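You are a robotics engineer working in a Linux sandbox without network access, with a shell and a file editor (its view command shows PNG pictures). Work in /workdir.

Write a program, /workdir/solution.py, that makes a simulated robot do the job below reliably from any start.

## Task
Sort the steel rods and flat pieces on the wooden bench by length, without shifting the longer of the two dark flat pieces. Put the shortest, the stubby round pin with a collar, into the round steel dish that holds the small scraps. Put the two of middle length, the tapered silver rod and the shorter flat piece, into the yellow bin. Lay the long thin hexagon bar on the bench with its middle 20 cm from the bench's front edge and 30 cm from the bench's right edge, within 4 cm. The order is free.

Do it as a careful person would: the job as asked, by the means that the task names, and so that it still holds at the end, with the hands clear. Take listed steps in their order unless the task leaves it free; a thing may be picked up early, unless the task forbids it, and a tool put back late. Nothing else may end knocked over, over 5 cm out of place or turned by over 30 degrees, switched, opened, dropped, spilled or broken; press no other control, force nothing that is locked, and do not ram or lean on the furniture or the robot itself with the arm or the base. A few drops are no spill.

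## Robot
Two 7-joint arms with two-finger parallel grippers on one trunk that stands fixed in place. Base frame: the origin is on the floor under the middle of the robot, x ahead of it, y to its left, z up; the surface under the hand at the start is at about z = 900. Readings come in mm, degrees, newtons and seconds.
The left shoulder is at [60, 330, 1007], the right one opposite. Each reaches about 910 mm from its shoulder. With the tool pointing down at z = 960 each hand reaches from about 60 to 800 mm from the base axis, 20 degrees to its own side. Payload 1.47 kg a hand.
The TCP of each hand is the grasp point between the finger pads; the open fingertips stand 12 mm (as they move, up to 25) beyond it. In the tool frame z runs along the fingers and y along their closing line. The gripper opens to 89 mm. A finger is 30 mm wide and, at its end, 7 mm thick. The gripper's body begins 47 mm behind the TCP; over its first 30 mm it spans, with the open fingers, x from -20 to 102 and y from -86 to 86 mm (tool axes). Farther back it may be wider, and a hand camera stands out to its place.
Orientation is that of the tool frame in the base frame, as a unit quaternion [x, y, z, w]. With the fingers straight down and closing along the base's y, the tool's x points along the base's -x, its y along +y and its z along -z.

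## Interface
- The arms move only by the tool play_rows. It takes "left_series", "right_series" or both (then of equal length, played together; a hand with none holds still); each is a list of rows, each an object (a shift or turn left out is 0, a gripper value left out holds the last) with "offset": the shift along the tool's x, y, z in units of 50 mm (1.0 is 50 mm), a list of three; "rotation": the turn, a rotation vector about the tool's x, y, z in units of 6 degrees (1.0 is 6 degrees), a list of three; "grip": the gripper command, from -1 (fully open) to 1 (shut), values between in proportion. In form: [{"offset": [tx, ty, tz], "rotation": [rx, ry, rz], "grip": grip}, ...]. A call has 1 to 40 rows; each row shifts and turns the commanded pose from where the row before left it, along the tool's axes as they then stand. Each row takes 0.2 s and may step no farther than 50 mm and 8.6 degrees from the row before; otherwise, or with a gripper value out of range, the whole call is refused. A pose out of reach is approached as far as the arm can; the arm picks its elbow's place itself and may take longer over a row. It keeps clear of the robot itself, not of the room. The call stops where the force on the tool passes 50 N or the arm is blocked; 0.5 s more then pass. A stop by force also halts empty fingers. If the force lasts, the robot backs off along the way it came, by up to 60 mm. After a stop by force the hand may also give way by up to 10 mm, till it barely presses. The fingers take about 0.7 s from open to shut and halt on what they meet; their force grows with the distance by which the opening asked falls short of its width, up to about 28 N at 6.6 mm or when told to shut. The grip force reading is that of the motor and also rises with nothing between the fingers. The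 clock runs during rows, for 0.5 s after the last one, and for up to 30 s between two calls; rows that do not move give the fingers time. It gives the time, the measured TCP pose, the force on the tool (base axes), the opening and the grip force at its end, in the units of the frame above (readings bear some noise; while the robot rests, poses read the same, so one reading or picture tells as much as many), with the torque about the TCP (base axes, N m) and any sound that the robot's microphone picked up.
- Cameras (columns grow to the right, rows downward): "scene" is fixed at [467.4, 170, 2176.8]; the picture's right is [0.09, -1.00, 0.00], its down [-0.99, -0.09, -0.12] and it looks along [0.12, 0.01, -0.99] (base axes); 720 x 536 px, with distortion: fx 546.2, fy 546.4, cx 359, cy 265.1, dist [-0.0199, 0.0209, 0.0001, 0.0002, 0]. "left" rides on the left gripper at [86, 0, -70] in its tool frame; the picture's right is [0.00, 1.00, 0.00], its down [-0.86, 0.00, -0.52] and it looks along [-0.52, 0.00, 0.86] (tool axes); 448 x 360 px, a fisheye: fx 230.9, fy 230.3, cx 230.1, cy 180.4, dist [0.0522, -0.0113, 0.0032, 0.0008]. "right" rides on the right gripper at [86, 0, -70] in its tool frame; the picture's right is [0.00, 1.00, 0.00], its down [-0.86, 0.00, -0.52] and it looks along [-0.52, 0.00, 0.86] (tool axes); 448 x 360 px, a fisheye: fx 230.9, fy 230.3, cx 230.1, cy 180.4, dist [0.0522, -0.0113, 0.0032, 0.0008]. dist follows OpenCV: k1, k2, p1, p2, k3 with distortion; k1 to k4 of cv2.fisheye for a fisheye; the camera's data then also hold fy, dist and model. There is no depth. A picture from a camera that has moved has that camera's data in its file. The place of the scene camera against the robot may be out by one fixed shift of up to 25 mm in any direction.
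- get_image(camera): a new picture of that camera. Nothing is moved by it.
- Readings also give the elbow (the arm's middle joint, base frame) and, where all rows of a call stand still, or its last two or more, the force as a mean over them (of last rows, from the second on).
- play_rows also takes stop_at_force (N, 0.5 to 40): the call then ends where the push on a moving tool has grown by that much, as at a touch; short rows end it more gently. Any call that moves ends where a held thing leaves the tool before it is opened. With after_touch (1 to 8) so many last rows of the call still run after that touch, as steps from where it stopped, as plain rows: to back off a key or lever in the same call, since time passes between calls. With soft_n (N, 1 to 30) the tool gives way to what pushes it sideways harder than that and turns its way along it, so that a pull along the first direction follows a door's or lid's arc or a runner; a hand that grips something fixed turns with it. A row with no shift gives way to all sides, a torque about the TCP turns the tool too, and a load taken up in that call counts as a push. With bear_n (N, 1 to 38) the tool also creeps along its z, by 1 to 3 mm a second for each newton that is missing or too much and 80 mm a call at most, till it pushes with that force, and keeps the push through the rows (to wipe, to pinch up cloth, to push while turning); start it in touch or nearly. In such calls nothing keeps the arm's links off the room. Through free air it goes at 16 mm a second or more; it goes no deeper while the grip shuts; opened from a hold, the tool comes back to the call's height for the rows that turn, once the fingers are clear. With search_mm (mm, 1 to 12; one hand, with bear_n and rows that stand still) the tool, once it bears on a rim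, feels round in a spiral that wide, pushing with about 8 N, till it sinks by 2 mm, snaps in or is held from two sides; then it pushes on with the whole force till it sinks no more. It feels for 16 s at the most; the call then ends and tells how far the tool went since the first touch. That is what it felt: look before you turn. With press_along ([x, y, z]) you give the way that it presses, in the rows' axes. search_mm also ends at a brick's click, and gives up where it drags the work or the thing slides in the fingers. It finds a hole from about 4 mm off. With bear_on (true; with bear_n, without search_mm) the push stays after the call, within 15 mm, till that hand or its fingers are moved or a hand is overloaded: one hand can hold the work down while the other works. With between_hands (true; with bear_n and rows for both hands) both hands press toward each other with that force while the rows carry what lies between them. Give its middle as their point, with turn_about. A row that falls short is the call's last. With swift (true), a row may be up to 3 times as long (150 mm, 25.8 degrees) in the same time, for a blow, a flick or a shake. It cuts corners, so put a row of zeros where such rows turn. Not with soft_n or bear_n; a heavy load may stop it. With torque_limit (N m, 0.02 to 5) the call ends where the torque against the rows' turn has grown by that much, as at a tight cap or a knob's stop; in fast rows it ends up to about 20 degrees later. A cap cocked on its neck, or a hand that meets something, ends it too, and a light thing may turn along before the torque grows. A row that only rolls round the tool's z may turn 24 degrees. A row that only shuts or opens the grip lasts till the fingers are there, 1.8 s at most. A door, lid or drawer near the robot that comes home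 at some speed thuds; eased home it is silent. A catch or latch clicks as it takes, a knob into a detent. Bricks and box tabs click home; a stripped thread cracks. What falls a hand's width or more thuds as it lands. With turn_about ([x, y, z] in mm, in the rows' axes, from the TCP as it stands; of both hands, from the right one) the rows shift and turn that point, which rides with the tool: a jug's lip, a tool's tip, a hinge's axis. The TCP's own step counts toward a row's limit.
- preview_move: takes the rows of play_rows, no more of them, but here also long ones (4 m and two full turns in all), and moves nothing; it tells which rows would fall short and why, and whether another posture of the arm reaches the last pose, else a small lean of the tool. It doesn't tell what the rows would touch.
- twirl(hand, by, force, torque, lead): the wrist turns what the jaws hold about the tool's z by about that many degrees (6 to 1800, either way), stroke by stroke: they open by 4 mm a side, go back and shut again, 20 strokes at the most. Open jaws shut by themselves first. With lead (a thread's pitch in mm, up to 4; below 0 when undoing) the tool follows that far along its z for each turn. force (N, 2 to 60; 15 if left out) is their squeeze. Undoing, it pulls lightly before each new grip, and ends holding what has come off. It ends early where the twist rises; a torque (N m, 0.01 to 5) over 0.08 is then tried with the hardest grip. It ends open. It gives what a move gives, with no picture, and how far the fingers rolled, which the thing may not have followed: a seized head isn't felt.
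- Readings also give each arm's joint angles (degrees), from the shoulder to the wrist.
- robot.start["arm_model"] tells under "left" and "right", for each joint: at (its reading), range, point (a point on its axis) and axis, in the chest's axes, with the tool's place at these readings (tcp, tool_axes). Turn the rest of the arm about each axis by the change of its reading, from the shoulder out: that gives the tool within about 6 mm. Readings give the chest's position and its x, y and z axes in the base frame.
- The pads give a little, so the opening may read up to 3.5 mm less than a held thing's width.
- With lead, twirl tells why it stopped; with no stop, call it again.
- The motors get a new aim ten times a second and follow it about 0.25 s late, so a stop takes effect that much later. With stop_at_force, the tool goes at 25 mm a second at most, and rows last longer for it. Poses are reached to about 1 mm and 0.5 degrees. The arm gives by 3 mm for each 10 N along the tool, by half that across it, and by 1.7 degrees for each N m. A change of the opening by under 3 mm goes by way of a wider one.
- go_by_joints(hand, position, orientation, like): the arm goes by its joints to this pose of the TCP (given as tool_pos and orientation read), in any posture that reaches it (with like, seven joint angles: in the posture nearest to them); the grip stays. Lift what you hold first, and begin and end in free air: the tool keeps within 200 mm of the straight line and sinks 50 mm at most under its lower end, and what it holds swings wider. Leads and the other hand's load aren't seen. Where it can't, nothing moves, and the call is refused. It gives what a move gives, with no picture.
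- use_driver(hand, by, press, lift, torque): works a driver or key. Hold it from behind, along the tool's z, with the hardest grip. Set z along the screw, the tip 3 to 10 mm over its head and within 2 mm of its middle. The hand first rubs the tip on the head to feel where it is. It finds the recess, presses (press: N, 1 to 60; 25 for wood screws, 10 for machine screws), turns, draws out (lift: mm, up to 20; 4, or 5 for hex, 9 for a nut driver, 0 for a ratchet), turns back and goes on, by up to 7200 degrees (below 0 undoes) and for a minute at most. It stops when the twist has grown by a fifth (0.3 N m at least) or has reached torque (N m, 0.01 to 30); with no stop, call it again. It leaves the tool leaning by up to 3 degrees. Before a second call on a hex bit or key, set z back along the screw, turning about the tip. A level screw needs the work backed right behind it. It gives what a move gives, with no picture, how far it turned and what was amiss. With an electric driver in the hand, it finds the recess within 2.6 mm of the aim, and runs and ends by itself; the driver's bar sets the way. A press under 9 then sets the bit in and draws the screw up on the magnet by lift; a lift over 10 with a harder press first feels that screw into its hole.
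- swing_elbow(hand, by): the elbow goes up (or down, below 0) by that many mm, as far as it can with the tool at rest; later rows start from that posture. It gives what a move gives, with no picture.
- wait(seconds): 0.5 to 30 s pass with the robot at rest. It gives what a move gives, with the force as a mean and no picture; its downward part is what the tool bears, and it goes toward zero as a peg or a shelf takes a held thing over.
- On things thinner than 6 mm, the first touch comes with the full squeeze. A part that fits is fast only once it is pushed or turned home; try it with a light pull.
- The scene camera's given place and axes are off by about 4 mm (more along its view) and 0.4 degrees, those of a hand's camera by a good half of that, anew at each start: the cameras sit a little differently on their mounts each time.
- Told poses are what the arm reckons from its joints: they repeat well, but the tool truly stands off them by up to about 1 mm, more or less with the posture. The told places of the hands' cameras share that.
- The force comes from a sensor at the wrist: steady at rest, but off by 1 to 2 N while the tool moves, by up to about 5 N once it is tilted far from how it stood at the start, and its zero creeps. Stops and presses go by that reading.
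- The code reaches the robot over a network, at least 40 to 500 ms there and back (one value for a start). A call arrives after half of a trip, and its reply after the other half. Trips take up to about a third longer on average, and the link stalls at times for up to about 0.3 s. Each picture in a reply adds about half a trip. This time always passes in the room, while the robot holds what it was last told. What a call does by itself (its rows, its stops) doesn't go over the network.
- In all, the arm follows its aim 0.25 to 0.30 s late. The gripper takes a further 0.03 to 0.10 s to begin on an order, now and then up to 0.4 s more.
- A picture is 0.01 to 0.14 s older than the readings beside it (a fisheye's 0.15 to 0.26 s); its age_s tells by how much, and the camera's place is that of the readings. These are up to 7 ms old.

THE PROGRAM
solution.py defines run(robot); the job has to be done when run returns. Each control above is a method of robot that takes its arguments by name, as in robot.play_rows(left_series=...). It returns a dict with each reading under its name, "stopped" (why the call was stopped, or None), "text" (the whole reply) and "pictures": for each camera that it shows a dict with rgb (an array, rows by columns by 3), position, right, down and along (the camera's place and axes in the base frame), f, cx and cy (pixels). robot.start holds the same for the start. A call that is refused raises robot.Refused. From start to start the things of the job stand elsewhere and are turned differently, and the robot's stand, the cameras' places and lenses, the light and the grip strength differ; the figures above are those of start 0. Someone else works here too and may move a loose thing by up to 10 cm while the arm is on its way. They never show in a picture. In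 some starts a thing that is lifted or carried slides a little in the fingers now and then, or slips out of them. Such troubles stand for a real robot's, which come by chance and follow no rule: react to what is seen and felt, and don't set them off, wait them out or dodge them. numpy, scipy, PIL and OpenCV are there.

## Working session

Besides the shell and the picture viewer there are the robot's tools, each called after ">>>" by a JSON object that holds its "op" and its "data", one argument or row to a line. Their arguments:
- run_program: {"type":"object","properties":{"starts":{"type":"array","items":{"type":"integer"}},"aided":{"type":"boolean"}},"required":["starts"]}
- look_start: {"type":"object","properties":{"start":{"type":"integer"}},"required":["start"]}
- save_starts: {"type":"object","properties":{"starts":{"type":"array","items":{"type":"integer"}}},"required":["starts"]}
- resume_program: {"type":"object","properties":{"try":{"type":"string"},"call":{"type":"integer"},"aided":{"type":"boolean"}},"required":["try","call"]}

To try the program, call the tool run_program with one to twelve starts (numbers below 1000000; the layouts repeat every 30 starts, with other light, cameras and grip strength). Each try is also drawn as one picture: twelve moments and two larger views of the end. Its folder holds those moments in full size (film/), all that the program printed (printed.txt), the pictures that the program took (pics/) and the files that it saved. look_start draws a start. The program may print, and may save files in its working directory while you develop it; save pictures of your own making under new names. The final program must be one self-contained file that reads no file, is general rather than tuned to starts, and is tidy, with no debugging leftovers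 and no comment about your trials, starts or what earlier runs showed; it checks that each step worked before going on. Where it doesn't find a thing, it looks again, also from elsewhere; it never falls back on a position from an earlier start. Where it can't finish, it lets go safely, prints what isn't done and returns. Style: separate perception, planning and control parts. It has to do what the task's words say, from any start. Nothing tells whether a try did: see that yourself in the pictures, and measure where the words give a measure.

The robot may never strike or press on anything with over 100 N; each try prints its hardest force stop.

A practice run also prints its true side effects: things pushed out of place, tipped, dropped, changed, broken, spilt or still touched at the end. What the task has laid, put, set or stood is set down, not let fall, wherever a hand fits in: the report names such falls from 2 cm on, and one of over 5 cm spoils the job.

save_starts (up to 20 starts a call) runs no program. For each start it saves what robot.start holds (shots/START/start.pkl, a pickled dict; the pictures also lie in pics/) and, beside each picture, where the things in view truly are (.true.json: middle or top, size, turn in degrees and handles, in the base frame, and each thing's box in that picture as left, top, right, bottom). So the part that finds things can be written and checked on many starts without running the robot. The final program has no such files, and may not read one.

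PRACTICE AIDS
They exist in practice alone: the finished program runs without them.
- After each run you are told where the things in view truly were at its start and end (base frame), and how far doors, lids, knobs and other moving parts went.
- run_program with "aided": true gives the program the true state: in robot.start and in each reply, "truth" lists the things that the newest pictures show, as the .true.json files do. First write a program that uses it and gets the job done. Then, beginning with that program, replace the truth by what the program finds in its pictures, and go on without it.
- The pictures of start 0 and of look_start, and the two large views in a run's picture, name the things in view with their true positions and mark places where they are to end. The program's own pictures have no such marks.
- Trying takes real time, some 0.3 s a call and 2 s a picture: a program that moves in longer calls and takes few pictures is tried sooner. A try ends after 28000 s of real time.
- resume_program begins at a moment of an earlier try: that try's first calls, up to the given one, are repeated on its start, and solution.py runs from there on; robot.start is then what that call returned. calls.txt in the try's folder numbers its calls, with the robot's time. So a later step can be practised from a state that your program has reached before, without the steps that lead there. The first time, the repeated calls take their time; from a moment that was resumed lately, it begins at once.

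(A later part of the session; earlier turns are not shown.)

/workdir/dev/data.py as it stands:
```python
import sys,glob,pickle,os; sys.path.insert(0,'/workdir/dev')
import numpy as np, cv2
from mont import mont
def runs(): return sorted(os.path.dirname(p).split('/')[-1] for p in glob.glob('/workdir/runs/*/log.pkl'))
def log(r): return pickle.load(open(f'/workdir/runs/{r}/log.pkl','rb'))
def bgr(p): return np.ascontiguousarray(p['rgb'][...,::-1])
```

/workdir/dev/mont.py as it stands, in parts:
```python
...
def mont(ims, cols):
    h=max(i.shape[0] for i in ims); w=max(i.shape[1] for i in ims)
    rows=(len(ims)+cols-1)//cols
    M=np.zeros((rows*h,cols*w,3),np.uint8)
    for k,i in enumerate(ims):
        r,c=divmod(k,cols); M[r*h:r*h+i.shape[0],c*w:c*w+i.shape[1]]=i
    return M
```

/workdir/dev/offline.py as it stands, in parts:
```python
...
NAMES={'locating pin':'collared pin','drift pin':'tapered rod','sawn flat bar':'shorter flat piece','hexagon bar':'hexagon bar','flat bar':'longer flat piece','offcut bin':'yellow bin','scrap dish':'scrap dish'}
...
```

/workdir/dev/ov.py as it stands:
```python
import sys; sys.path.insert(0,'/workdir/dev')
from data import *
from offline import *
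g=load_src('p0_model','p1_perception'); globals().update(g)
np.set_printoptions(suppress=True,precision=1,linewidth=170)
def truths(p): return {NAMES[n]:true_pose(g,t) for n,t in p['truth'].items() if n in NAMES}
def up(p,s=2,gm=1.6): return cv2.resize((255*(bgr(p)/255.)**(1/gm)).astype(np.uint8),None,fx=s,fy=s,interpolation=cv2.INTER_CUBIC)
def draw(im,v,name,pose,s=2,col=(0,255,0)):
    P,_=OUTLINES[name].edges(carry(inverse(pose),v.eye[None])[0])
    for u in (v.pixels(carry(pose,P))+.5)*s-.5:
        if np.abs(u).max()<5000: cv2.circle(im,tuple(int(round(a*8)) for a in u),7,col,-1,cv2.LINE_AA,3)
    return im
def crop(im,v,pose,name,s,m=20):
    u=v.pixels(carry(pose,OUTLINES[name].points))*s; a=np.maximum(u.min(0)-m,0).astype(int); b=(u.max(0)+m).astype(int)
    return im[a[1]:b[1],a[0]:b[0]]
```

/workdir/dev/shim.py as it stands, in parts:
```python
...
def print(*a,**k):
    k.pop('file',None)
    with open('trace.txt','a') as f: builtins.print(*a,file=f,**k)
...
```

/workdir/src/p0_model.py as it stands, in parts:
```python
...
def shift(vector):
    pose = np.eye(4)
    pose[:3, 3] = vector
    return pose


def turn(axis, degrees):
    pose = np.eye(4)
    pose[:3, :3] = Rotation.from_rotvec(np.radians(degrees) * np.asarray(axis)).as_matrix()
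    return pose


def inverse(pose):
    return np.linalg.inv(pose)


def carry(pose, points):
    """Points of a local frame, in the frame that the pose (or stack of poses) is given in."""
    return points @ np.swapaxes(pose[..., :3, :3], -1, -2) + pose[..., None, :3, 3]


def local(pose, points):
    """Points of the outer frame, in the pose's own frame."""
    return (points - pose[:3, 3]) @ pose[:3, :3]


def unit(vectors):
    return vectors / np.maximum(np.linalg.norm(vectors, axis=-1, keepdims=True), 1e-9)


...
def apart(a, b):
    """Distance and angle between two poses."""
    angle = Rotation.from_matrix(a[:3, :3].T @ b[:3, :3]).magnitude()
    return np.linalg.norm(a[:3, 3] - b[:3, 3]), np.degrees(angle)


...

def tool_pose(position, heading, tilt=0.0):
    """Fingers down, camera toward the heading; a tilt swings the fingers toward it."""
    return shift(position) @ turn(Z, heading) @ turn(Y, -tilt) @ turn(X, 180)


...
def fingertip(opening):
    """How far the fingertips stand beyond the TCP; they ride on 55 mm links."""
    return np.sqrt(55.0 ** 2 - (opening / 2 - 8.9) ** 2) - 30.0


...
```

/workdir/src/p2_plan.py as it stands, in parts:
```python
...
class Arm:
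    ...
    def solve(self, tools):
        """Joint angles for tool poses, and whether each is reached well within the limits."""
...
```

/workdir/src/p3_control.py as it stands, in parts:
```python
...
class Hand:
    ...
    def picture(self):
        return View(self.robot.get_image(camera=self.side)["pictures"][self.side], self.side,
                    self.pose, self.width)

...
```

```bash
cd /workdir; cat > src/p1_perception.py <<'E'
# ======================================================================================
# Perception
# ======================================================================================

def loft(rings, sides, axis=2):
    """Corners of a body whose sections, at (place, radius), are regular polygons."""
    angles = np.linspace(0, 2 * np.pi, sides, endpoint=False)
    corners = [(r * np.sin(a), r * np.cos(a), place) for place, r in rings for a in angles]
    return np.roll(corners, axis - 2, axis=1)


def slab(xs, ys, zs):
    return np.array(list(product(xs, ys, zs)), float)


def hand_parts(opening):
    """Corners of the parts of a gripper that its camera sees, the two fingertips first."""
    tip, pad = fingertip(opening) - 2.3, opening / 2
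    parts = [slab((-15, 15), (pad, pad + 7), (tip - 34, tip)),
             slab((-14, 14), (pad, pad + 11), (tip - 44, tip - 15)),
             np.vstack([slab((-14, 14), (pad + 2, pad + 16), (tip - 48, tip - 36)),
                        slab((-10, 10), (20, 54 + 0.41 * opening), (-55, -38 - 0.2 * opening))])]
    return [part * (1, sign, 1) for part in parts for sign in (1, -1)] + [slab((-30, 21), (-50, 50), (-70, -47))]


def blur(image, sigma):
    return cv2.GaussianBlur(image, (0, 0), sigma)


def sample(image, pixels):
    """Values of an image at a list or a grid of pixel places."""
    places = pixels.reshape(len(pixels), -1, 2).astype(np.float32)
    return cv2.remap(image, places, None, cv2.INTER_LINEAR).reshape(pixels.shape[:-1] + image.shape[2:])


class Outline:
    """The visible form of a thing: convex parts, and points along their edges. The first part
    of a hollow thing hides nothing."""

    def __init__(self, *parts, spacing=4.0, hollow=False):
        self.parts, self.hollow = parts, hollow
        hulls = [ConvexHull(part) for part in parts]
        self.faces = [np.unique(hull.equations.round(5), axis=0) for hull in hulls[hollow:]]
        edges = []
        for hull in hulls:
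            for face, neighbours in enumerate(hull.neighbors):
                for other in neighbours[neighbours > face]:
                    normals = hull.equations[[face, other], :3]
                    if normals[0] @ normals[1] < 0.9999:
                        a, b = hull.points[np.intersect1d(*hull.simplices[[face, other]])]
                        count = int(np.linalg.norm(b - a) / spacing) + 1
                        edges += [(a + (i + 0.5) / count * (b - a), (b - a) / count, *normals)
                                  for i in range(count)]
        self.points, self.steps, self.left, self.right = np.swapaxes(edges, 0, 1)
        self.sharp = (self.left * self.right).sum(axis=1) < 0.7
        self.middle = (self.points.min(axis=0) + self.points.max(axis=0)) / 2
        self.radius = np.linalg.norm(self.points - self.middle, axis=1).max() + 2

    def hides(self, eye, points):
        """Which points lie behind or within the thing; all is given in its own frame."""
        hidden = np.zeros(len(points), bool)
        near_by = np.linalg.norm(np.cross(unit(points - eye), self.middle - eye), axis=1) < self.radius
        for faces in self.faces if near_by.any() else ():
            near = faces[:, :3] @ eye + faces[:, 3] + 0.2
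            far = points[near_by] @ faces[:, :3].T + faces[:, 3] + 0.2
            crossing = near / (near - far + 1e-12)
            enter = np.where(near > 0, np.where(far > 0, 2.0, crossing), 0.0).max(axis=1)
            hidden[near_by] |= enter < np.where((near <= 0) & (far > 0), crossing, 1.0).min(axis=1)
        return hidden

    def edges(self, eye):
        """Points and steps along the edges that show from a place in the thing's own frame."""
        left, right = (((eye - self.points) * normals).sum(axis=1) > 0 for normals in (self.left, self.right))
        shown = np.flatnonzero((left != right) | (left & self.sharp))
        if len(self.parts) > 1:
            shown = shown[~self.hides(eye, self.points[shown])]
        return self.points[shown], self.steps[shown]


OUTLINES = {
    PIN: Outline(loft([(0, 22), (4, 22), (10, 12.5)], 20), loft([(8, 12.5), (90, 12.5)], 20),
                 loft([(88, 18), (102, 18), (107, 12), (110, 2)], 20)),
    ROD: Outline(loft([(-90, 16), (-20, 16)], 6, axis=0), loft([(-21, 6.5), (90, 4)], 12, axis=0)),
    SHORT_FLAT: Outline(slab((-110, 110), (-15, 15), (-5, 5))),
    LONG_FLAT: Outline(slab((-150, 150), (-22.5, 22.5), (-4, 4))),
    HEX_BAR: Outline(loft([(-180, 11), (180, 11)], 6, axis=0)),
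    DISH: Outline(loft([(0, 62), (DISH_RIM, 75)], 32), loft([(DISH_FLOOR - 1, 60), (DISH_FLOOR, 62)], 32),
                  hollow=True),
    BIN: Outline(slab((-114, 117), (71, 75), (0, BIN_RIM)), slab((-114, 117), (-75, -71), (0, BIN_RIM)),
                 slab((-114, -110), (-75, 75), (0, BIN_RIM)), slab((112, 119), (-75, 75), (0, 72)), spacing=8.0),
}

# How a thing may rest on the bench, and how it is then looked for from above: its pose before it
# is turned and shifted, the span of turns that differ, the heights at which groups of its parts
# show, and the play of the fit (three shifts, three turns).
Posture = namedtuple("Posture", "rest span levels play")
LYING, STANDING = (20, 20, 6, 0, 4, 10), (20, 20, 0, 0, 0, 0)
POSTURES = {
    BIN: [Posture(np.eye(4), 180, [(BIN_RIM, [0, 1])], (30, 30, 0, 0, 0, 15))],
    LONG_FLAT: [Posture(shift(4 * Z), 180, [(8, [0])], (20, 20, 0, 0, 0, 10))],
    DISH: [Posture(np.eye(4), 1, [(DISH_RIM, [0]), (DISH_FLOOR, [1])], STANDING)],
    HEX_BAR: [Posture(shift(9.5 * Z), 180, [(14, [0])], LYING)],
    SHORT_FLAT: [Posture(shift(8 * Z), 180, [(14, [0])], LYING)],
    ROD: [Posture(shift(14 * Z), 360, [(14, [0]), (14, [1])], LYING)],
    PIN: [Posture(np.eye(4), 1, [(103, [2]), (8, [0])], STANDING),
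          Posture(shift(20 * Z) @ turn(Y, 92) @ shift(-55 * Z), 360, [(22, [0]), (22, [1]), (22, [2])], LYING)],
}


class View:
    """A picture of a hand's camera, in the measures that set steel and yellow apart from wood."""

    def __init__(self, picture, side, tool, width):
        self.side, self.tool, self.width = side, tool, width
        self.eye = np.array(picture["position"], float)
        self.axes = unit(np.array([picture[key] for key in ("right", "down", "along")], float))
        self.focal = np.array([picture["f"], picture["fy"]])
        self.centre = np.array([picture["cx"], picture["cy"]])
        self.lens = np.r_[picture["dist"][::-1], 1.0]
        rgb = picture["rgb"].astype(np.float32)
        red, green, blue = np.moveaxis(np.log(blur(rgb, 1.0) + 5), 2, 0)
        warmth = red - blue
        self.warmth = warmth - np.median(warmth[(warmth > 0.58) & (warmth < 1.0)])
        light = np.log(blur(rgb[..., 1], 0.7) + 8)
        grey = np.clip((-self.warmth - 0.06) / 0.18, 0, 1)
        yellow = np.clip((green - blue - 0.72) / 0.4, 0, 1)
        # Two measures in units of a clear edge, and how much the colour is that of the material.
        self.layers = {"steel": np.dstack([light / 0.3, np.minimum(self.warmth, 0.6) / 0.08, grey]),
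                       "yellow": np.dstack([0 * light, yellow / 0.25, yellow])}
        self.open = np.ones(light.shape, np.float32)

    def pixels(self, points):
        seen = (points - self.eye) @ self.axes.T
        across = np.hypot(seen[..., 0], seen[..., 1]) + 1e-9
        angle = np.arctan2(across, seen[..., 2])
        stretch = angle * np.polyval(self.lens, np.minimum(angle, 1.6) ** 2) / across
        return self.centre + self.focal * seen[..., :2] * stretch[..., None]

    def without(self, solids, margin):
        """The open part of the picture, less some convex solids given by their corners."""
        mask = np.ones_like(self.open)
        for corners in solids:
            rays = unit(corners - self.eye)
            middle = unit(rays.mean(axis=0))
            if middle @ self.axes[2] > 0:
                plane = (rays / np.maximum(rays @ middle, 0.05)[:, None]) @ self.axes[:2].T
                ring = corners[cv2.convexHull(plane.astype(np.float32), returnPoints=False)[:, 0]]
                border = np.linspace(ring, np.roll(ring, -1, axis=0), 12, axis=1).reshape(-1, 3)
                cv2.fillPoly(mask, [self.pixels(border).round().astype(np.int32)], 0.0)
        return self.open * cv2.erode(mask, np.ones((2 * margin + 1,) * 2))

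    def adjust(self, error):
        """Take out the error of the camera's mount, and mask the hand and the picture's dark rim."""
        self.eye = self.eye - self.tool[:3, :3] @ error
        inner = np.zeros_like(self.open)
        cv2.circle(inner, np.round(self.centre).astype(int), round(1.08 * self.focal[0]), 1.0, -1)
        self.open = np.pad(inner[4:-4, 4:-4], 4)
        self.open = self.without([carry(self.tool, part) for part in hand_parts(self.width)], 3)


def layer_of(name):
    return "yellow" if name == BIN else "steel"


def nudge(amounts):
    """The pose of a small shift and turn, given as six numbers."""
    pose = shift(amounts[:3])
    pose[:3, :3] = Rotation.from_rotvec(amounts[3:], degrees=True).as_matrix()
    return pose


class Match:
    """The edges that a thing would show at a pose, and the contrast found across them."""

    STEP = 0.75     # pixels between the samples across an edge

    def __init__(self, outline, pose, views, others=(), layer="steel", reach=4.0):
        count = round(reach / self.STEP)
        across = np.arange(-count - 2, count + 3) * self.STEP
        self.pose, self.offsets, self.seen = pose, across[2:-2], []
        tones, lengths, sizes = [np.zeros((0, len(across), 3))], [[]], [[]]
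        for view in views:
            if not sample(view.open, view.pixels(carry(pose, outline.points[::12]))).any():
                continue
            points, steps = outline.edges(local(pose, view.eye))
            points, steps = carry(pose, points), steps @ pose[:3, :3].T
            pixels = view.pixels(points)
            shown = sample(view.open, pixels) > 0.5
            for other, where in others:
                shown[shown] = ~other.hides(local(where, view.eye), local(where, points[shown]))
            if shown.any():
                points, pixels, steps = points[shown], pixels[shown], steps[shown]
                along = view.pixels(points + steps) - pixels
                normals = unit(along[:, ::-1] * (1, -1))
                tones.append(sample(view.layers[layer], pixels[:, None] + across[:, None] * normals[:, None]))
                lengths.append(np.linalg.norm(along, axis=1))
                self.seen.append((view, points, pixels, normals))
        tones, self.lengths = np.vstack(tones), np.concatenate(lengths)
        contrast = np.linalg.norm(tones[:, 4:, :2] - tones[:, :-4, :2], axis=2)
        peak = ndimage.maximum_filter1d(contrast, 7, axis=1) + 1e-6
        self.evidence = contrast ** 2 / (1 + contrast ** 2) * (contrast / peak) ** 4
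        self.length = self.lengths.sum()
        in_place = self.evidence[:, np.abs(self.offsets) < 1.0].max(axis=1)
        self.support = in_place @ self.lengths / (self.length + 1e-6)

    def correction(self, pivot, play, done):
        """The small move about a pivot that lays the edges best on the contrast. Play is the
        usual size of each of its six parts, of which some is already done."""
        moves = np.array([pivot @ nudge(amounts) @ inverse(pivot) for amounts in 0.1 * np.eye(6)])
        rates = 10 * np.vstack([((view.pixels(carry(moves, points)) - pixels) * normals).sum(axis=2).T
                                for view, points, pixels, normals in self.seen])
        stiffness, amounts = 1 / (np.square(play) + 1e-6), np.zeros(6)
        for spread in np.geomspace(self.offsets[-1] / 2, 1.0, 8):
            likely = self.evidence * np.exp(-0.5 * ((self.offsets - (rates @ amounts)[:, None]) / spread) ** 2)
            total = likely.sum(axis=1) + 1e-9
            weights = total / (total + 0.5) * self.lengths / (40 * spread)
            amounts = np.linalg.solve(rates.T @ (weights[:, None] * rates) + np.diag(stiffness),
                                      rates.T @ (weights * (likely @ self.offsets) / total) - stiffness * done)
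        return amounts


def fit(outline, pose, pivot, play, views, others=(), layer="steel", reaches=(9, 5, 4)):
    """Move a pose, within its play about a pivot, until the outline lies on the edges seen."""
    held, done = inverse(pivot) @ pose, np.zeros(6)
    for reach in reaches:
        match = Match(outline, pivot @ nudge(done) @ held, views, others, layer, reach)
        if not match.seen:
            return match
        done += match.correction(pivot @ nudge(done), play, done)
    return Match(outline, pivot @ nudge(done) @ held, views, others, layer)


def edge_field(tones):
    """Edges of an image as vectors at twice their angle, so that their sense does not count."""
    dx, dy = (np.atleast_3d(cv2.Sobel(tones, cv2.CV_32F, *order) / 4) for order in ((1, 0), (0, 1)))
    field = np.dstack([(dx * dx - dy * dy).sum(axis=2), (2 * dx * dy).sum(axis=2)])
    return field / (1 + np.linalg.norm(field, axis=2, keepdims=True))


class Chart:
    """Views laid onto level planes over a patch of the bench, to search it as from above."""

    CELL = 3.0

    def __init__(self, views, low, high):
        self.views, self.laid = views, {}
        xs, ys = (np.arange(a, b, self.CELL) for a, b in zip(low[:2], high[:2]))
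        self.places = np.dstack([*np.meshgrid(xs, ys), np.full((len(ys), len(xs)), BENCH_Z)])

    def level(self, height, layer, masks):
        """Edge field and colour at a height, as the mean of the views, where their masks are open."""
        total = np.zeros(self.places.shape[:2] + (4,), np.float32)
        for view, mask in zip(self.views, masks):
            if (view, height, layer) not in self.laid:
                points = self.places + height * Z
                pixels = view.pixels(points).astype(np.float32)
                tones = sample(view.layers[layer], pixels)
                steep = unit(view.eye - points)[..., 2:].astype(np.float32) ** 3
                measures = np.dstack([edge_field(tones[..., :2]), tones[..., 2:], np.ones_like(steep)])
                self.laid[view, height, layer] = pixels, steep * measures
            pixels, measures = self.laid[view, height, layer]
            total += measures * (sample(mask, pixels) > 0.5)[..., None]
        total[..., 2] -= 0.3 * total[..., 3]
        return total[..., :3] / (total[..., 3:] + 0.15)

    def stencil(self, corners, size):
        """What the chart shows of a convex part: its edge field, and colour within but not around."""
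        inside = np.zeros((3 * size, 3 * size), np.float32)
        outline = cv2.convexHull((corners[:, :2] * 3 / self.CELL + 3 * (size // 2) + 1).round().astype(np.int32))
        inside = cv2.resize(cv2.fillConvexPoly(inside, outline, 1.0), (size, size), interpolation=cv2.INTER_AREA)
        return np.dstack([edge_field(2 * blur(inside, 0.8)), 2 * (inside - blur(inside, 3.0))])

    def guesses(self, name, posture, masks, count):
        """The likeliest places and turns of a thing, as poses on the bench top."""
        outline = OUTLINES[name]
        levels = {height: self.level(height, layer_of(name), masks) for height, _ in posture.levels}
        size = 2 * int(np.linalg.norm(carry(posture.rest, outline.points)[:, :2], axis=1).max() / self.CELL + 8) + 1
        yaws, scores = np.arange(0, posture.span, 540 / outline.radius), []
        for yaw in yaws:
            stencils = dict.fromkeys(levels, 0)
            for height, chosen in posture.levels:
                corners = carry(turn(Z, yaw) @ posture.rest, np.vstack([outline.parts[i] for i in chosen]))
                stencils[height] = stencils[height] + self.stencil(corners, size)
            scores.append(sum(cv2.matchTemplate(np.pad(levels[height], ((size // 2,) * 2,) * 2 + ((0, 0),)),
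                                                stencils[height], cv2.TM_CCORR) for height in levels))
        scores = np.array(scores)
        peaks = np.argwhere(scores == ndimage.maximum_filter(scores, (7, 9, 9), mode="wrap"))
        peaks = peaks[np.argsort(-scores[tuple(peaks.T)])[:count]]
        return [(shift(self.places[row, column]) @ turn(Z, yaws[i]), scores[i, row, column]) for i, row, column in peaks]
E
cat > /tmp/a.py <<'E'
import sys,time; sys.path.insert(0,'/workdir/dev')
from ov import *
O=Outline(*hand_parts(88.7)[:2],spacing=1.5)
for r in runs()[int(sys.argv[1])::2]:
    e=[e for e in log(r) if e['what']=='survey'][0]; V=[View(*a) for a in e['views']]
    T={}
    for a in e['views']: T.update(truths(a[0]))
    for side in ('left','right'):
        d=np.median([(inverse(v.tool)@fit(O,v.tool,v.tool,(3,3,3,0,0,0),[v],reaches=(12,6,4)).pose)[:3,3] for v in V if v.side==side],0)
        [v.adjust(d) for v in V if v.side==side]
    C=Chart(V,e['corner']-15,e['corner']+(650,1500,0)); known={}; print(r)
    for n,P in POSTURES.items():
        masks=[v.without([carry(p,part) for k,p in known.items() if k!=DISH for part in OUTLINES[k].parts],2) for v in V]
        for po in P:
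            t=time.time(); G=C.guesses(n,po,masks,5); t1=time.time(); out=[]
            for q,sc in G:
                m=fit(OUTLINES[n],q@po.rest,q,po.play,V,[(OUTLINES[k],p) for k,p in known.items()],layer_of(n))
                out.append(f"{sc:.0f} {m.support:.2f}/{m.length:.0f} {apart(m.pose,T[n])[0]:.0f}mm")
            print('  ',n[:9],f'{t1-t:.1f}s {time.time()-t1:.1f}s',' | '.join(out))
        known[n]=T[n]
E
export OMP_NUM_THREADS=1; python /tmp/a.py 0 > /tmp/o0 & python /tmp/a.py 1 > /tmp/o1; wait; cat /tmp/o0 | head -72
```

```text
006_start0
   yellow bi 2.9s 0.2s 273 0.19/2688 29mm | 213 0.40/2477 3mm | 191 0.07/3200 80mm | 189 0.13/2715 119mm | 177 0.10/2830 42mm
   longer fl 1.8s 0.1s 515 0.69/2054 2mm | 268 0.47/1599 135mm | 244 0.35/2363 35mm | 242 0.42/2130 249mm | 239 0.41/1911 276mm
   scrap dis 0.6s 0.1s 530 0.65/1526 1mm | 282 0.34/1653 281mm | 238 0.42/529 692mm | 230 0.32/1285 191mm | 200 0.24/1781 468mm
   hexagon b 1.8s 0.1s 520 0.64/3277 4mm | 428 0.39/1263 504mm | 380 0.42/1537 443mm | 274 0.44/1272 821mm | 267 0.40/1863 484mm
   shorter f 1.1s 0.1s 340 0.77/1692 3mm | 227 0.44/1539 103mm | 224 0.44/1595 95mm | 204 0.46/651 711mm | 180 0.50/808 373mm
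   tapered r 1.7s 0.1s 258 0.77/685 3mm | 169 0.29/559 1028mm | 168 0.33/624 992mm | 160 0.44/644 953mm | 158 0.43/594 71mm
   collared  0.3s 0.2s 159 0.67/815 3mm | 87 0.26/480 317mm | 75 0.41/230 507mm | 70 0.20/614 259mm | 59 0.26/461 799mm
   collared  1.3s 0.1s 114 0.33/665 330mm | 113 0.32/419 427mm | 112 0.24/446 844mm | 112 0.25/371 861mm | 111 0.28/321 888mm
007_start2
   yellow bi 2.2s 0.2s 257 0.31/3527 2mm | 253 0.13/3507 30mm | 245 0.13/3365 43mm | 213 0.09/3791 41mm | 177 0.09/3434 64mm
   longer fl 1.7s 0.1s 417 0.68/1840 1mm | 271 0.48/598 738mm | 254 0.47/574 760mm | 240 0.49/1794 79mm | 237 0.35/1795 196mm
   scrap dis 0.7s 0.2s 588 0.64/1631 1mm | 278 0.31/1582 201mm | 258 0.32/1255 257mm | 254 0.26/1522 394mm | 230 0.31/1300 239mm
   hexagon b 2.0s 0.1s 570 0.65/2755 3mm | 405 0.31/809 517mm | 362 0.24/885 563mm | 351 0.24/2163 559mm | 333 0.26/882 541mm
   shorter f 1.3s 0.1s 285 0.73/1446 2mm | 268 0.36/434 680mm | 264 0.35/458 687mm | 224 0.55/386 678mm | 181 0.31/1008 116mm
   tapered r 1.9s 0.1s 227 0.71/857 3mm | 196 0.40/325 724mm | 175 0.30/897 510mm | 175 0.28/897 515mm | 174 0.31/929 500mm
   collared  0.3s 0.1s 149 0.62/824 1mm | 76 0.24/590 263mm | 70 0.24/532 342mm | 60 0.31/723 240mm | 56 0.26/332 732mm
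   collared  1.2s 0.1s 139 0.32/295 839mm | 137 0.30/249 814mm | 119 0.59/461 604mm | 115 0.34/598 423mm | 113 0.33/183 800mm
007_start4
   yellow bi 1.9s 0.2s 289 0.30/3146 2mm | 286 0.31/3198 2mm | 229 0.10/3354 63mm | 181 0.22/2636 59mm | 180 0.16/2838 93mm
   longer fl 1.8s 0.1s 488 0.63/2096 2mm | 276 0.43/1999 99mm | 274 0.41/1956 131mm | 268 0.43/697 736mm | 262 0.45/708 708mm
   scrap dis 0.6s 0.2s 570 0.60/1709 2mm | 281 0.32/1618 177mm | 247 0.29/1372 285mm | 244 0.23/1517 370mm | 224 0.31/1407 268mm
   hexagon b 1.8s 0.1s 600 0.66/2987 3mm | 362 0.24/2192 556mm | 357 0.31/981 517mm | 340 0.28/965 519mm | 322 0.22/985 565mm
   shorter f 1.1s 0.1s 319 0.75/1654 3mm | 282 0.32/501 685mm | 256 0.49/532 672mm | 229 0.39/502 669mm | 222 0.40/1120 240mm
   tapered r 1.5s 0.1s 316 0.74/837 4mm | 184 0.44/359 841mm | 184 0.37/939 71mm | 179 0.28/449 856mm | 177 0.29/892 578mm
   collared  0.3s 0.1s 163 0.69/693 2mm | 77 0.25/632 254mm | 70 0.25/588 296mm | 62 0.48/316 391mm | 59 0.33/734 423mm
   collared  1.3s 0.1s 131 0.32/314 942mm | 131 0.31/260 938mm | 117 0.20/345 940mm | 117 0.29/237 938mm | 117 0.28/246 939mm
007_start6
   yellow bi 2.7s 0.1s 409 0.46/3241 3mm | 356 0.27/3027 30mm | 238 0.12/3168 73mm | 186 0.07/3801 66mm | 173 0.26/2680 51mm
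   longer fl 1.7s 0.1s 559 0.69/2217 1mm | 273 0.46/1544 136mm | 259 0.54/892 514mm | 242 0.49/2294 166mm | 241 0.55/1142 241mm
   scrap dis 0.6s 0.2s 475 0.61/1951 1mm | 272 0.38/2097 206mm | 248 0.40/535 748mm | 242 0.30/1720 263mm | 219 0.28/1674 279mm
   hexagon b 1.9s 0.2s 621 0.58/3641 2mm | 402 0.47/1791 542mm | 384 0.44/1641 225mm | 384 0.45/1574 230mm | 382 0.47/1500 282mm
   shorter f 1.2s 0.2s 369 0.83/1733 2mm | 252 0.53/839 265mm | 251 0.54/633 533mm | 248 0.51/862 269mm | 236 0.51/1551 97mm
   tapered r 1.9s 0.1s 270 0.81/791 2mm | 192 0.46/404 687mm | 179 0.43/414 169mm | 174 0.39/634 573mm | 173 0.40/586 585mm
   collared  0.3s 0.1s 167 0.65/773 1mm | 93 0.28/634 286mm | 69 0.30/805 246mm | 66 0.32/429 884mm | 65 0.45/225 451mm
   collared  1.4s 0.1s 122 0.35/651 395mm | 118 0.36/400 786mm | 116 0.43/472 408mm | 115 0.30/447 659mm | 115 0.33/485 710mm
008_start10
   yellow bi 2.3s 0.2s 358 0.38/4452 2mm | 261 0.18/4208 60mm | 218 0.17/4420 103mm | 211 0.20/4473 29mm | 190 0.16/4516 41mm
   longer fl 2.0s 0.2s 552 0.70/2241 3mm | 294 0.48/1861 136mm | 261 0.39/1894 195mm | 261 0.45/766 708mm | 257 0.40/1798 195mm
   scrap dis 0.6s 0.2s 553 0.62/1608 2mm | 262 0.36/1840 266mm | 260 0.39/1764 269mm | 249 0.30/1680 214mm | 240 0.32/1737 190mm
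   hexagon b 2.0s 0.2s 569 0.64/2765 2mm | 300 0.27/1937 724mm | 297 0.46/2225 560mm | 292 0.44/2234 433mm | 291 0.41/2129 639mm
   shorter f 1.3s 0.1s 330 0.74/1706 2mm | 269 0.40/612 667mm | 240 0.36/636 667mm | 228 0.34/608 673mm | 215 0.46/1644 102mm
   tapered r 1.9s 0.1s 248 0.75/856 3mm | 205 0.53/591 86mm | 180 0.42/798 7mm | 166 0.34/411 983mm | 165 0.31/887 620mm
   collared  0.4s 0.1s 166 0.66/818 1mm | 83 0.49/415 561mm | 63 0.22/771 243mm | 60 0.39/342 616mm | 58 0.32/300 678mm
   collared  1.4s 0.1s 121 0.58/455 613mm | 110 0.39/782 204mm | 110 0.40/734 348mm | 110 0.36/701 354mm | 107 0.28/313 871mm
008_start12
   yellow bi 2.3s 0.3s 318 0.39/5751 3mm | 307 0.20/5478 27mm | 307 0.15/5086 27mm | 289 0.20/5655 24mm | 289 0.16/5266 24mm
   longer fl 1.6s 0.1s 453 0.68/2404 2mm | 298 0.48/2645 80mm | 267 0.50/982 719mm | 261 0.38/2225 195mm | 259 0.44/910 738mm
   scrap dis 0.5s 0.2s 585 0.64/2263 1mm | 259 0.38/2103 215mm | 234 0.29/1849 246mm | 229 0.34/1896 227mm | 227 0.25/2082 400mm
   hexagon b 1.9s 0.2s 523 0.69/3421 6mm | 394 0.46/1330 269mm | 389 0.46/1498 241mm | 385 0.42/2205 541mm | 385 0.43/2218 527mm
   shorter f 1.2s 0.1s 351 0.82/1679 3mm | 264 0.39/748 685mm | 258 0.37/646 698mm | 251 0.36/573 710mm | 249 0.47/760 674mm
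   tapered r 1.8s 0.1s 200 0.70/855 3mm | 192 0.45/416 342mm | 190 0.46/404 471mm | 181 0.31/901 507mm | 181 0.31/915 503mm
   collared  0.3s 0.2s 161 0.70/1053 2mm | 69 0.22/910 223mm | 67 0.26/768 302mm | 64 0.45/355 549mm | 62 0.32/232 460mm
   collared  1.3s 0.1s 155 0.35/435 840mm | 134 0.27/427 827mm | 132 0.43/282 460mm | 131 0.40/267 404mm | 128 0.36/253 639mm
008_start14
   yellow bi 2.2s 0.2s 373 0.36/4513 2mm | 283 0.27/4325 26mm | 197 0.14/3913 56mm | 176 0.11/3977 57mm | 135 0.11/4185 42mm
   longer fl 1.8s 0.1s 506 0.68/2648 2mm | 263 0.47/1100 273mm | 257 0.43/2371 168mm | 257 0.46/2582 168mm | 250 0.56/885 471mm
   scrap dis 0.5s 0.2s 478 0.64/2020 2mm | 265 0.39/2060 199mm | 249 0.35/1826 255mm | 224 0.42/715 735mm | 224 0.29/1788 270mm
   hexagon b 1.5s 0.1s 583 0.60/3646 4mm | 422 0.38/1700 543mm | 355 0.47/1541 257mm | 353 0.47/1323 297mm | 352 0.47/1544 244mm
   shorter f 0.9s 0.1s 349 0.81/1662 3mm | 254 0.56/628 491mm | 252 0.54/826 280mm | 252 0.56/829 341mm | 251 0.57/772 322mm
   tapered r 1.4s 0.1s 188 0.63/742 3mm | 175 0.46/403 564mm | 171 0.46/409 187mm | 168 0.30/775 855mm | 168 0.38/711 352mm
   collared  0.3s 0.1s 155 0.69/1356 2mm | 87 0.27/654 342mm | 73 0.25/880 268mm | 63 0.42/311 571mm | 63 0.30/232 424mm
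   collared  1.4s 0.1s 124 0.38/522 800mm | 119 0.45/286 424mm | 118 0.31/925 307mm | 113 0.35/440 790mm | 113 0.34/402 675mm
008_start9
   yellow bi 2.1s 0.2s 311 0.39/2828 4mm | 284 0.39/2837 5mm | 239 0.16/3478 81mm | 177 0.20/2957 57mm | 173 0.16/3530 63mm
   longer fl 1.7s 0.1s 499 0.63/2249 1mm | 266 0.40/1985 103mm | 261 0.38/1861 136mm | 252 0.52/662 754mm | 248 0.38/1772 285mm
   scrap dis 0.5s 0.1s 445 0.63/1628 1mm | 278 0.34/1521 179mm | 239 0.34/1285 291mm | 233 0.30/1306 273mm | 219 0.23/1587 375mm
   hexagon b 1.8s 0.1s 585 0.62/2578 4mm | 364 0.37/1247 406mm | 342 0.36/1190 411mm | 342 0.31/1017 459mm | 338 0.36/1149 418mm
   shorter f 1.1s 0.1s 319 0.78/1623 4mm | 246 0.45/528 696mm | 220 0.33/1697 105mm | 202 0.38/1359 207mm | 187 0.36/1303 157mm
   tapered r 1.7s 0.1s 289 0.73/1056 1mm | 187 0.45/1076 3mm | 172 0.35/1136 69mm | 170 0.34/580 594mm | 169 0.31/597 713mm
   collared  0.3s 0.1s 162 0.70/734 2mm | 78 0.27/515 226mm | 75 0.25/629 145mm | 62 0.38/269 533mm | 59 0.23/399 786mm
   collared  1.2s 0.1s 117 0.30/605 184mm | 113 0.31/445 934mm | 111 0.25/329 871mm | 110 0.26/297 880mm | 109 0.24/352 870mm
```

```bash
cd /workdir; cat > /tmp/a.py <<'E'
import sys,time; sys.path.insert(0,'/workdir/dev')
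from ov import *
ims=[]
for r in runs():
    for i,e in enumerate(log(r)):
        if e['what']=='in_hand':
            a=e['views'][0]; n,h,w=e['args'][0]; T=truths(a[0])
            if n not in T: print(r,i,n,'not in view'); continue
            d=(inverse(a[2])@T[n])[:3,3]-h[:3,3]; tilt=[t['tilt'] for k,t in a[0]['truth'].items() if NAMES.get(k)==n][0]
            exp=np.degrees(np.arccos(min(1,(a[2]@h)[2,2])))
            if np.linalg.norm(d)>2.5 or abs(tilt-exp)>2:
                print(r,i,n,d,'tilt',tilt,round(exp),'w',a[3]); im=up(a[0],1); draw(im,View(*a),n,a[2]@h,1); cv2.putText(im,f'{r} {i}',(5,350),0,.5,(0,255,0)); ims.append(im)
cv2.imwrite('v/a.png',mont(ims[:20],4))
E
python /tmp/a.py
```

```text
007_start3 29 tapered rod [ 0.8 -0.5  0.8] tilt 120 0 w 32.0
007_start3 31 tapered rod [ 1.3 -0.3  1. ] tilt 120 0 w 32.0
007_start5 4 collared pin [-18.1   1.   24.8] tilt 5 0 w 23.9
008_start1 13 shorter flat piece [0.1 0.3 4.9] tilt 21 20 w 30.0
008_start1 20 tapered rod [ 0.1 -0.2  2.8] tilt 4 0 w 31.6
008_start10 14 tapered rod [-1.  -0.2  1.6] tilt 5 0 w 31.5
008_start10 16 tapered rod [-1.1  0.1  2.2] tilt 7 0 w 31.5
008_start10 18 tapered rod [-1.8 -0.3  2.5] tilt 7 0 w 31.5
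008_start10 20 tapered rod [-5.6 -0.1 15.5] tilt 31 0 w 27.6
008_start10 22 tapered rod [ 0.1 -0.1  0.4] tilt 31 0 w 27.6
008_start10 28 tapered rod [-0.5 -0.4  1. ] tilt 60 0 w 32.0
008_start10 30 tapered rod [-0.8 -0.1  0.7] tilt 60 0 w 32.0
008_start10 32 tapered rod [0.2 0.  1.2] tilt 60 0 w 32.0
008_start10 34 tapered rod [ 0.1 -0.   1.2] tilt 60 0 w 31.5
008_start10 36 tapered rod [-0.8  0.2  2.2] tilt 64 0 w 31.5
008_start10 42 tapered rod [-0.6 -0.1  0.5] tilt 60 0 w 31.5
008_start10 44 tapered rod [-0.4  0.5  1. ] tilt 60 0 w 31.5
008_start10 46 tapered rod [-0.1  0.7  0.5] tilt 60 0 w 31.5
008_start10 48 tapered rod [-0.7 -0.3  0.9] tilt 60 0 w 31.5
008_start10 53 tapered rod [-0.1 -0.   0.8] tilt 120 0 w 32.0
008_start10 55 tapered rod [0.1 0.3 2.9] tilt 117 0 w 31.5
008_start10 57 tapered rod [-0.3 -0.3  2.3] tilt 117 0 w 31.5
008_start10 59 tapered rod [-0.3 -0.1  3.5] tilt 113 0 w 31.5
008_start11 11 shorter flat piece [-0.   0.1  2.6] tilt 3 4 w 30.0
008_start11 13 shorter flat piece [0.9 0.6 5.6] tilt 22 20 w 30.0
008_start11 27 hexagon bar [-0.3 -0.1  5.5] tilt 1 0 w 22.0
008_start12 21 tapered rod [0.2 0.3 2.6] tilt 5 0 w 31.6
008_start13 13 shorter flat piece [-2.7  0.1  6.1] tilt 22 20 w 30.1
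008_start13 25 hexagon bar [-0.2  0.4  2.6] tilt 0 0 w 22.0
008_start13 27 hexagon bar [ 0.5 -0.3  3.4] tilt 0 0 w 22.0
008_start8 4 collared pin [-18.    1.9  18.3] tilt 0 0 w 23.6
008_start8 13 shorter flat piece [-0.3  0.1  5.1] tilt 22 20 w 30.0
008_start9 4 collared pin [-22.4   0.7  19.6] tilt 13 0 w 23.6
008_start9 6 collared pin [-3.8 -0.2  7.1] tilt 21 0 w 23.6
008_start9 14 shorter flat piece [-1.1  0.1  5.3] tilt 22 20 w 30.1
008_start9 28 hexagon bar [0.1 0.2 3.8] tilt 0 0 w 22.0
```

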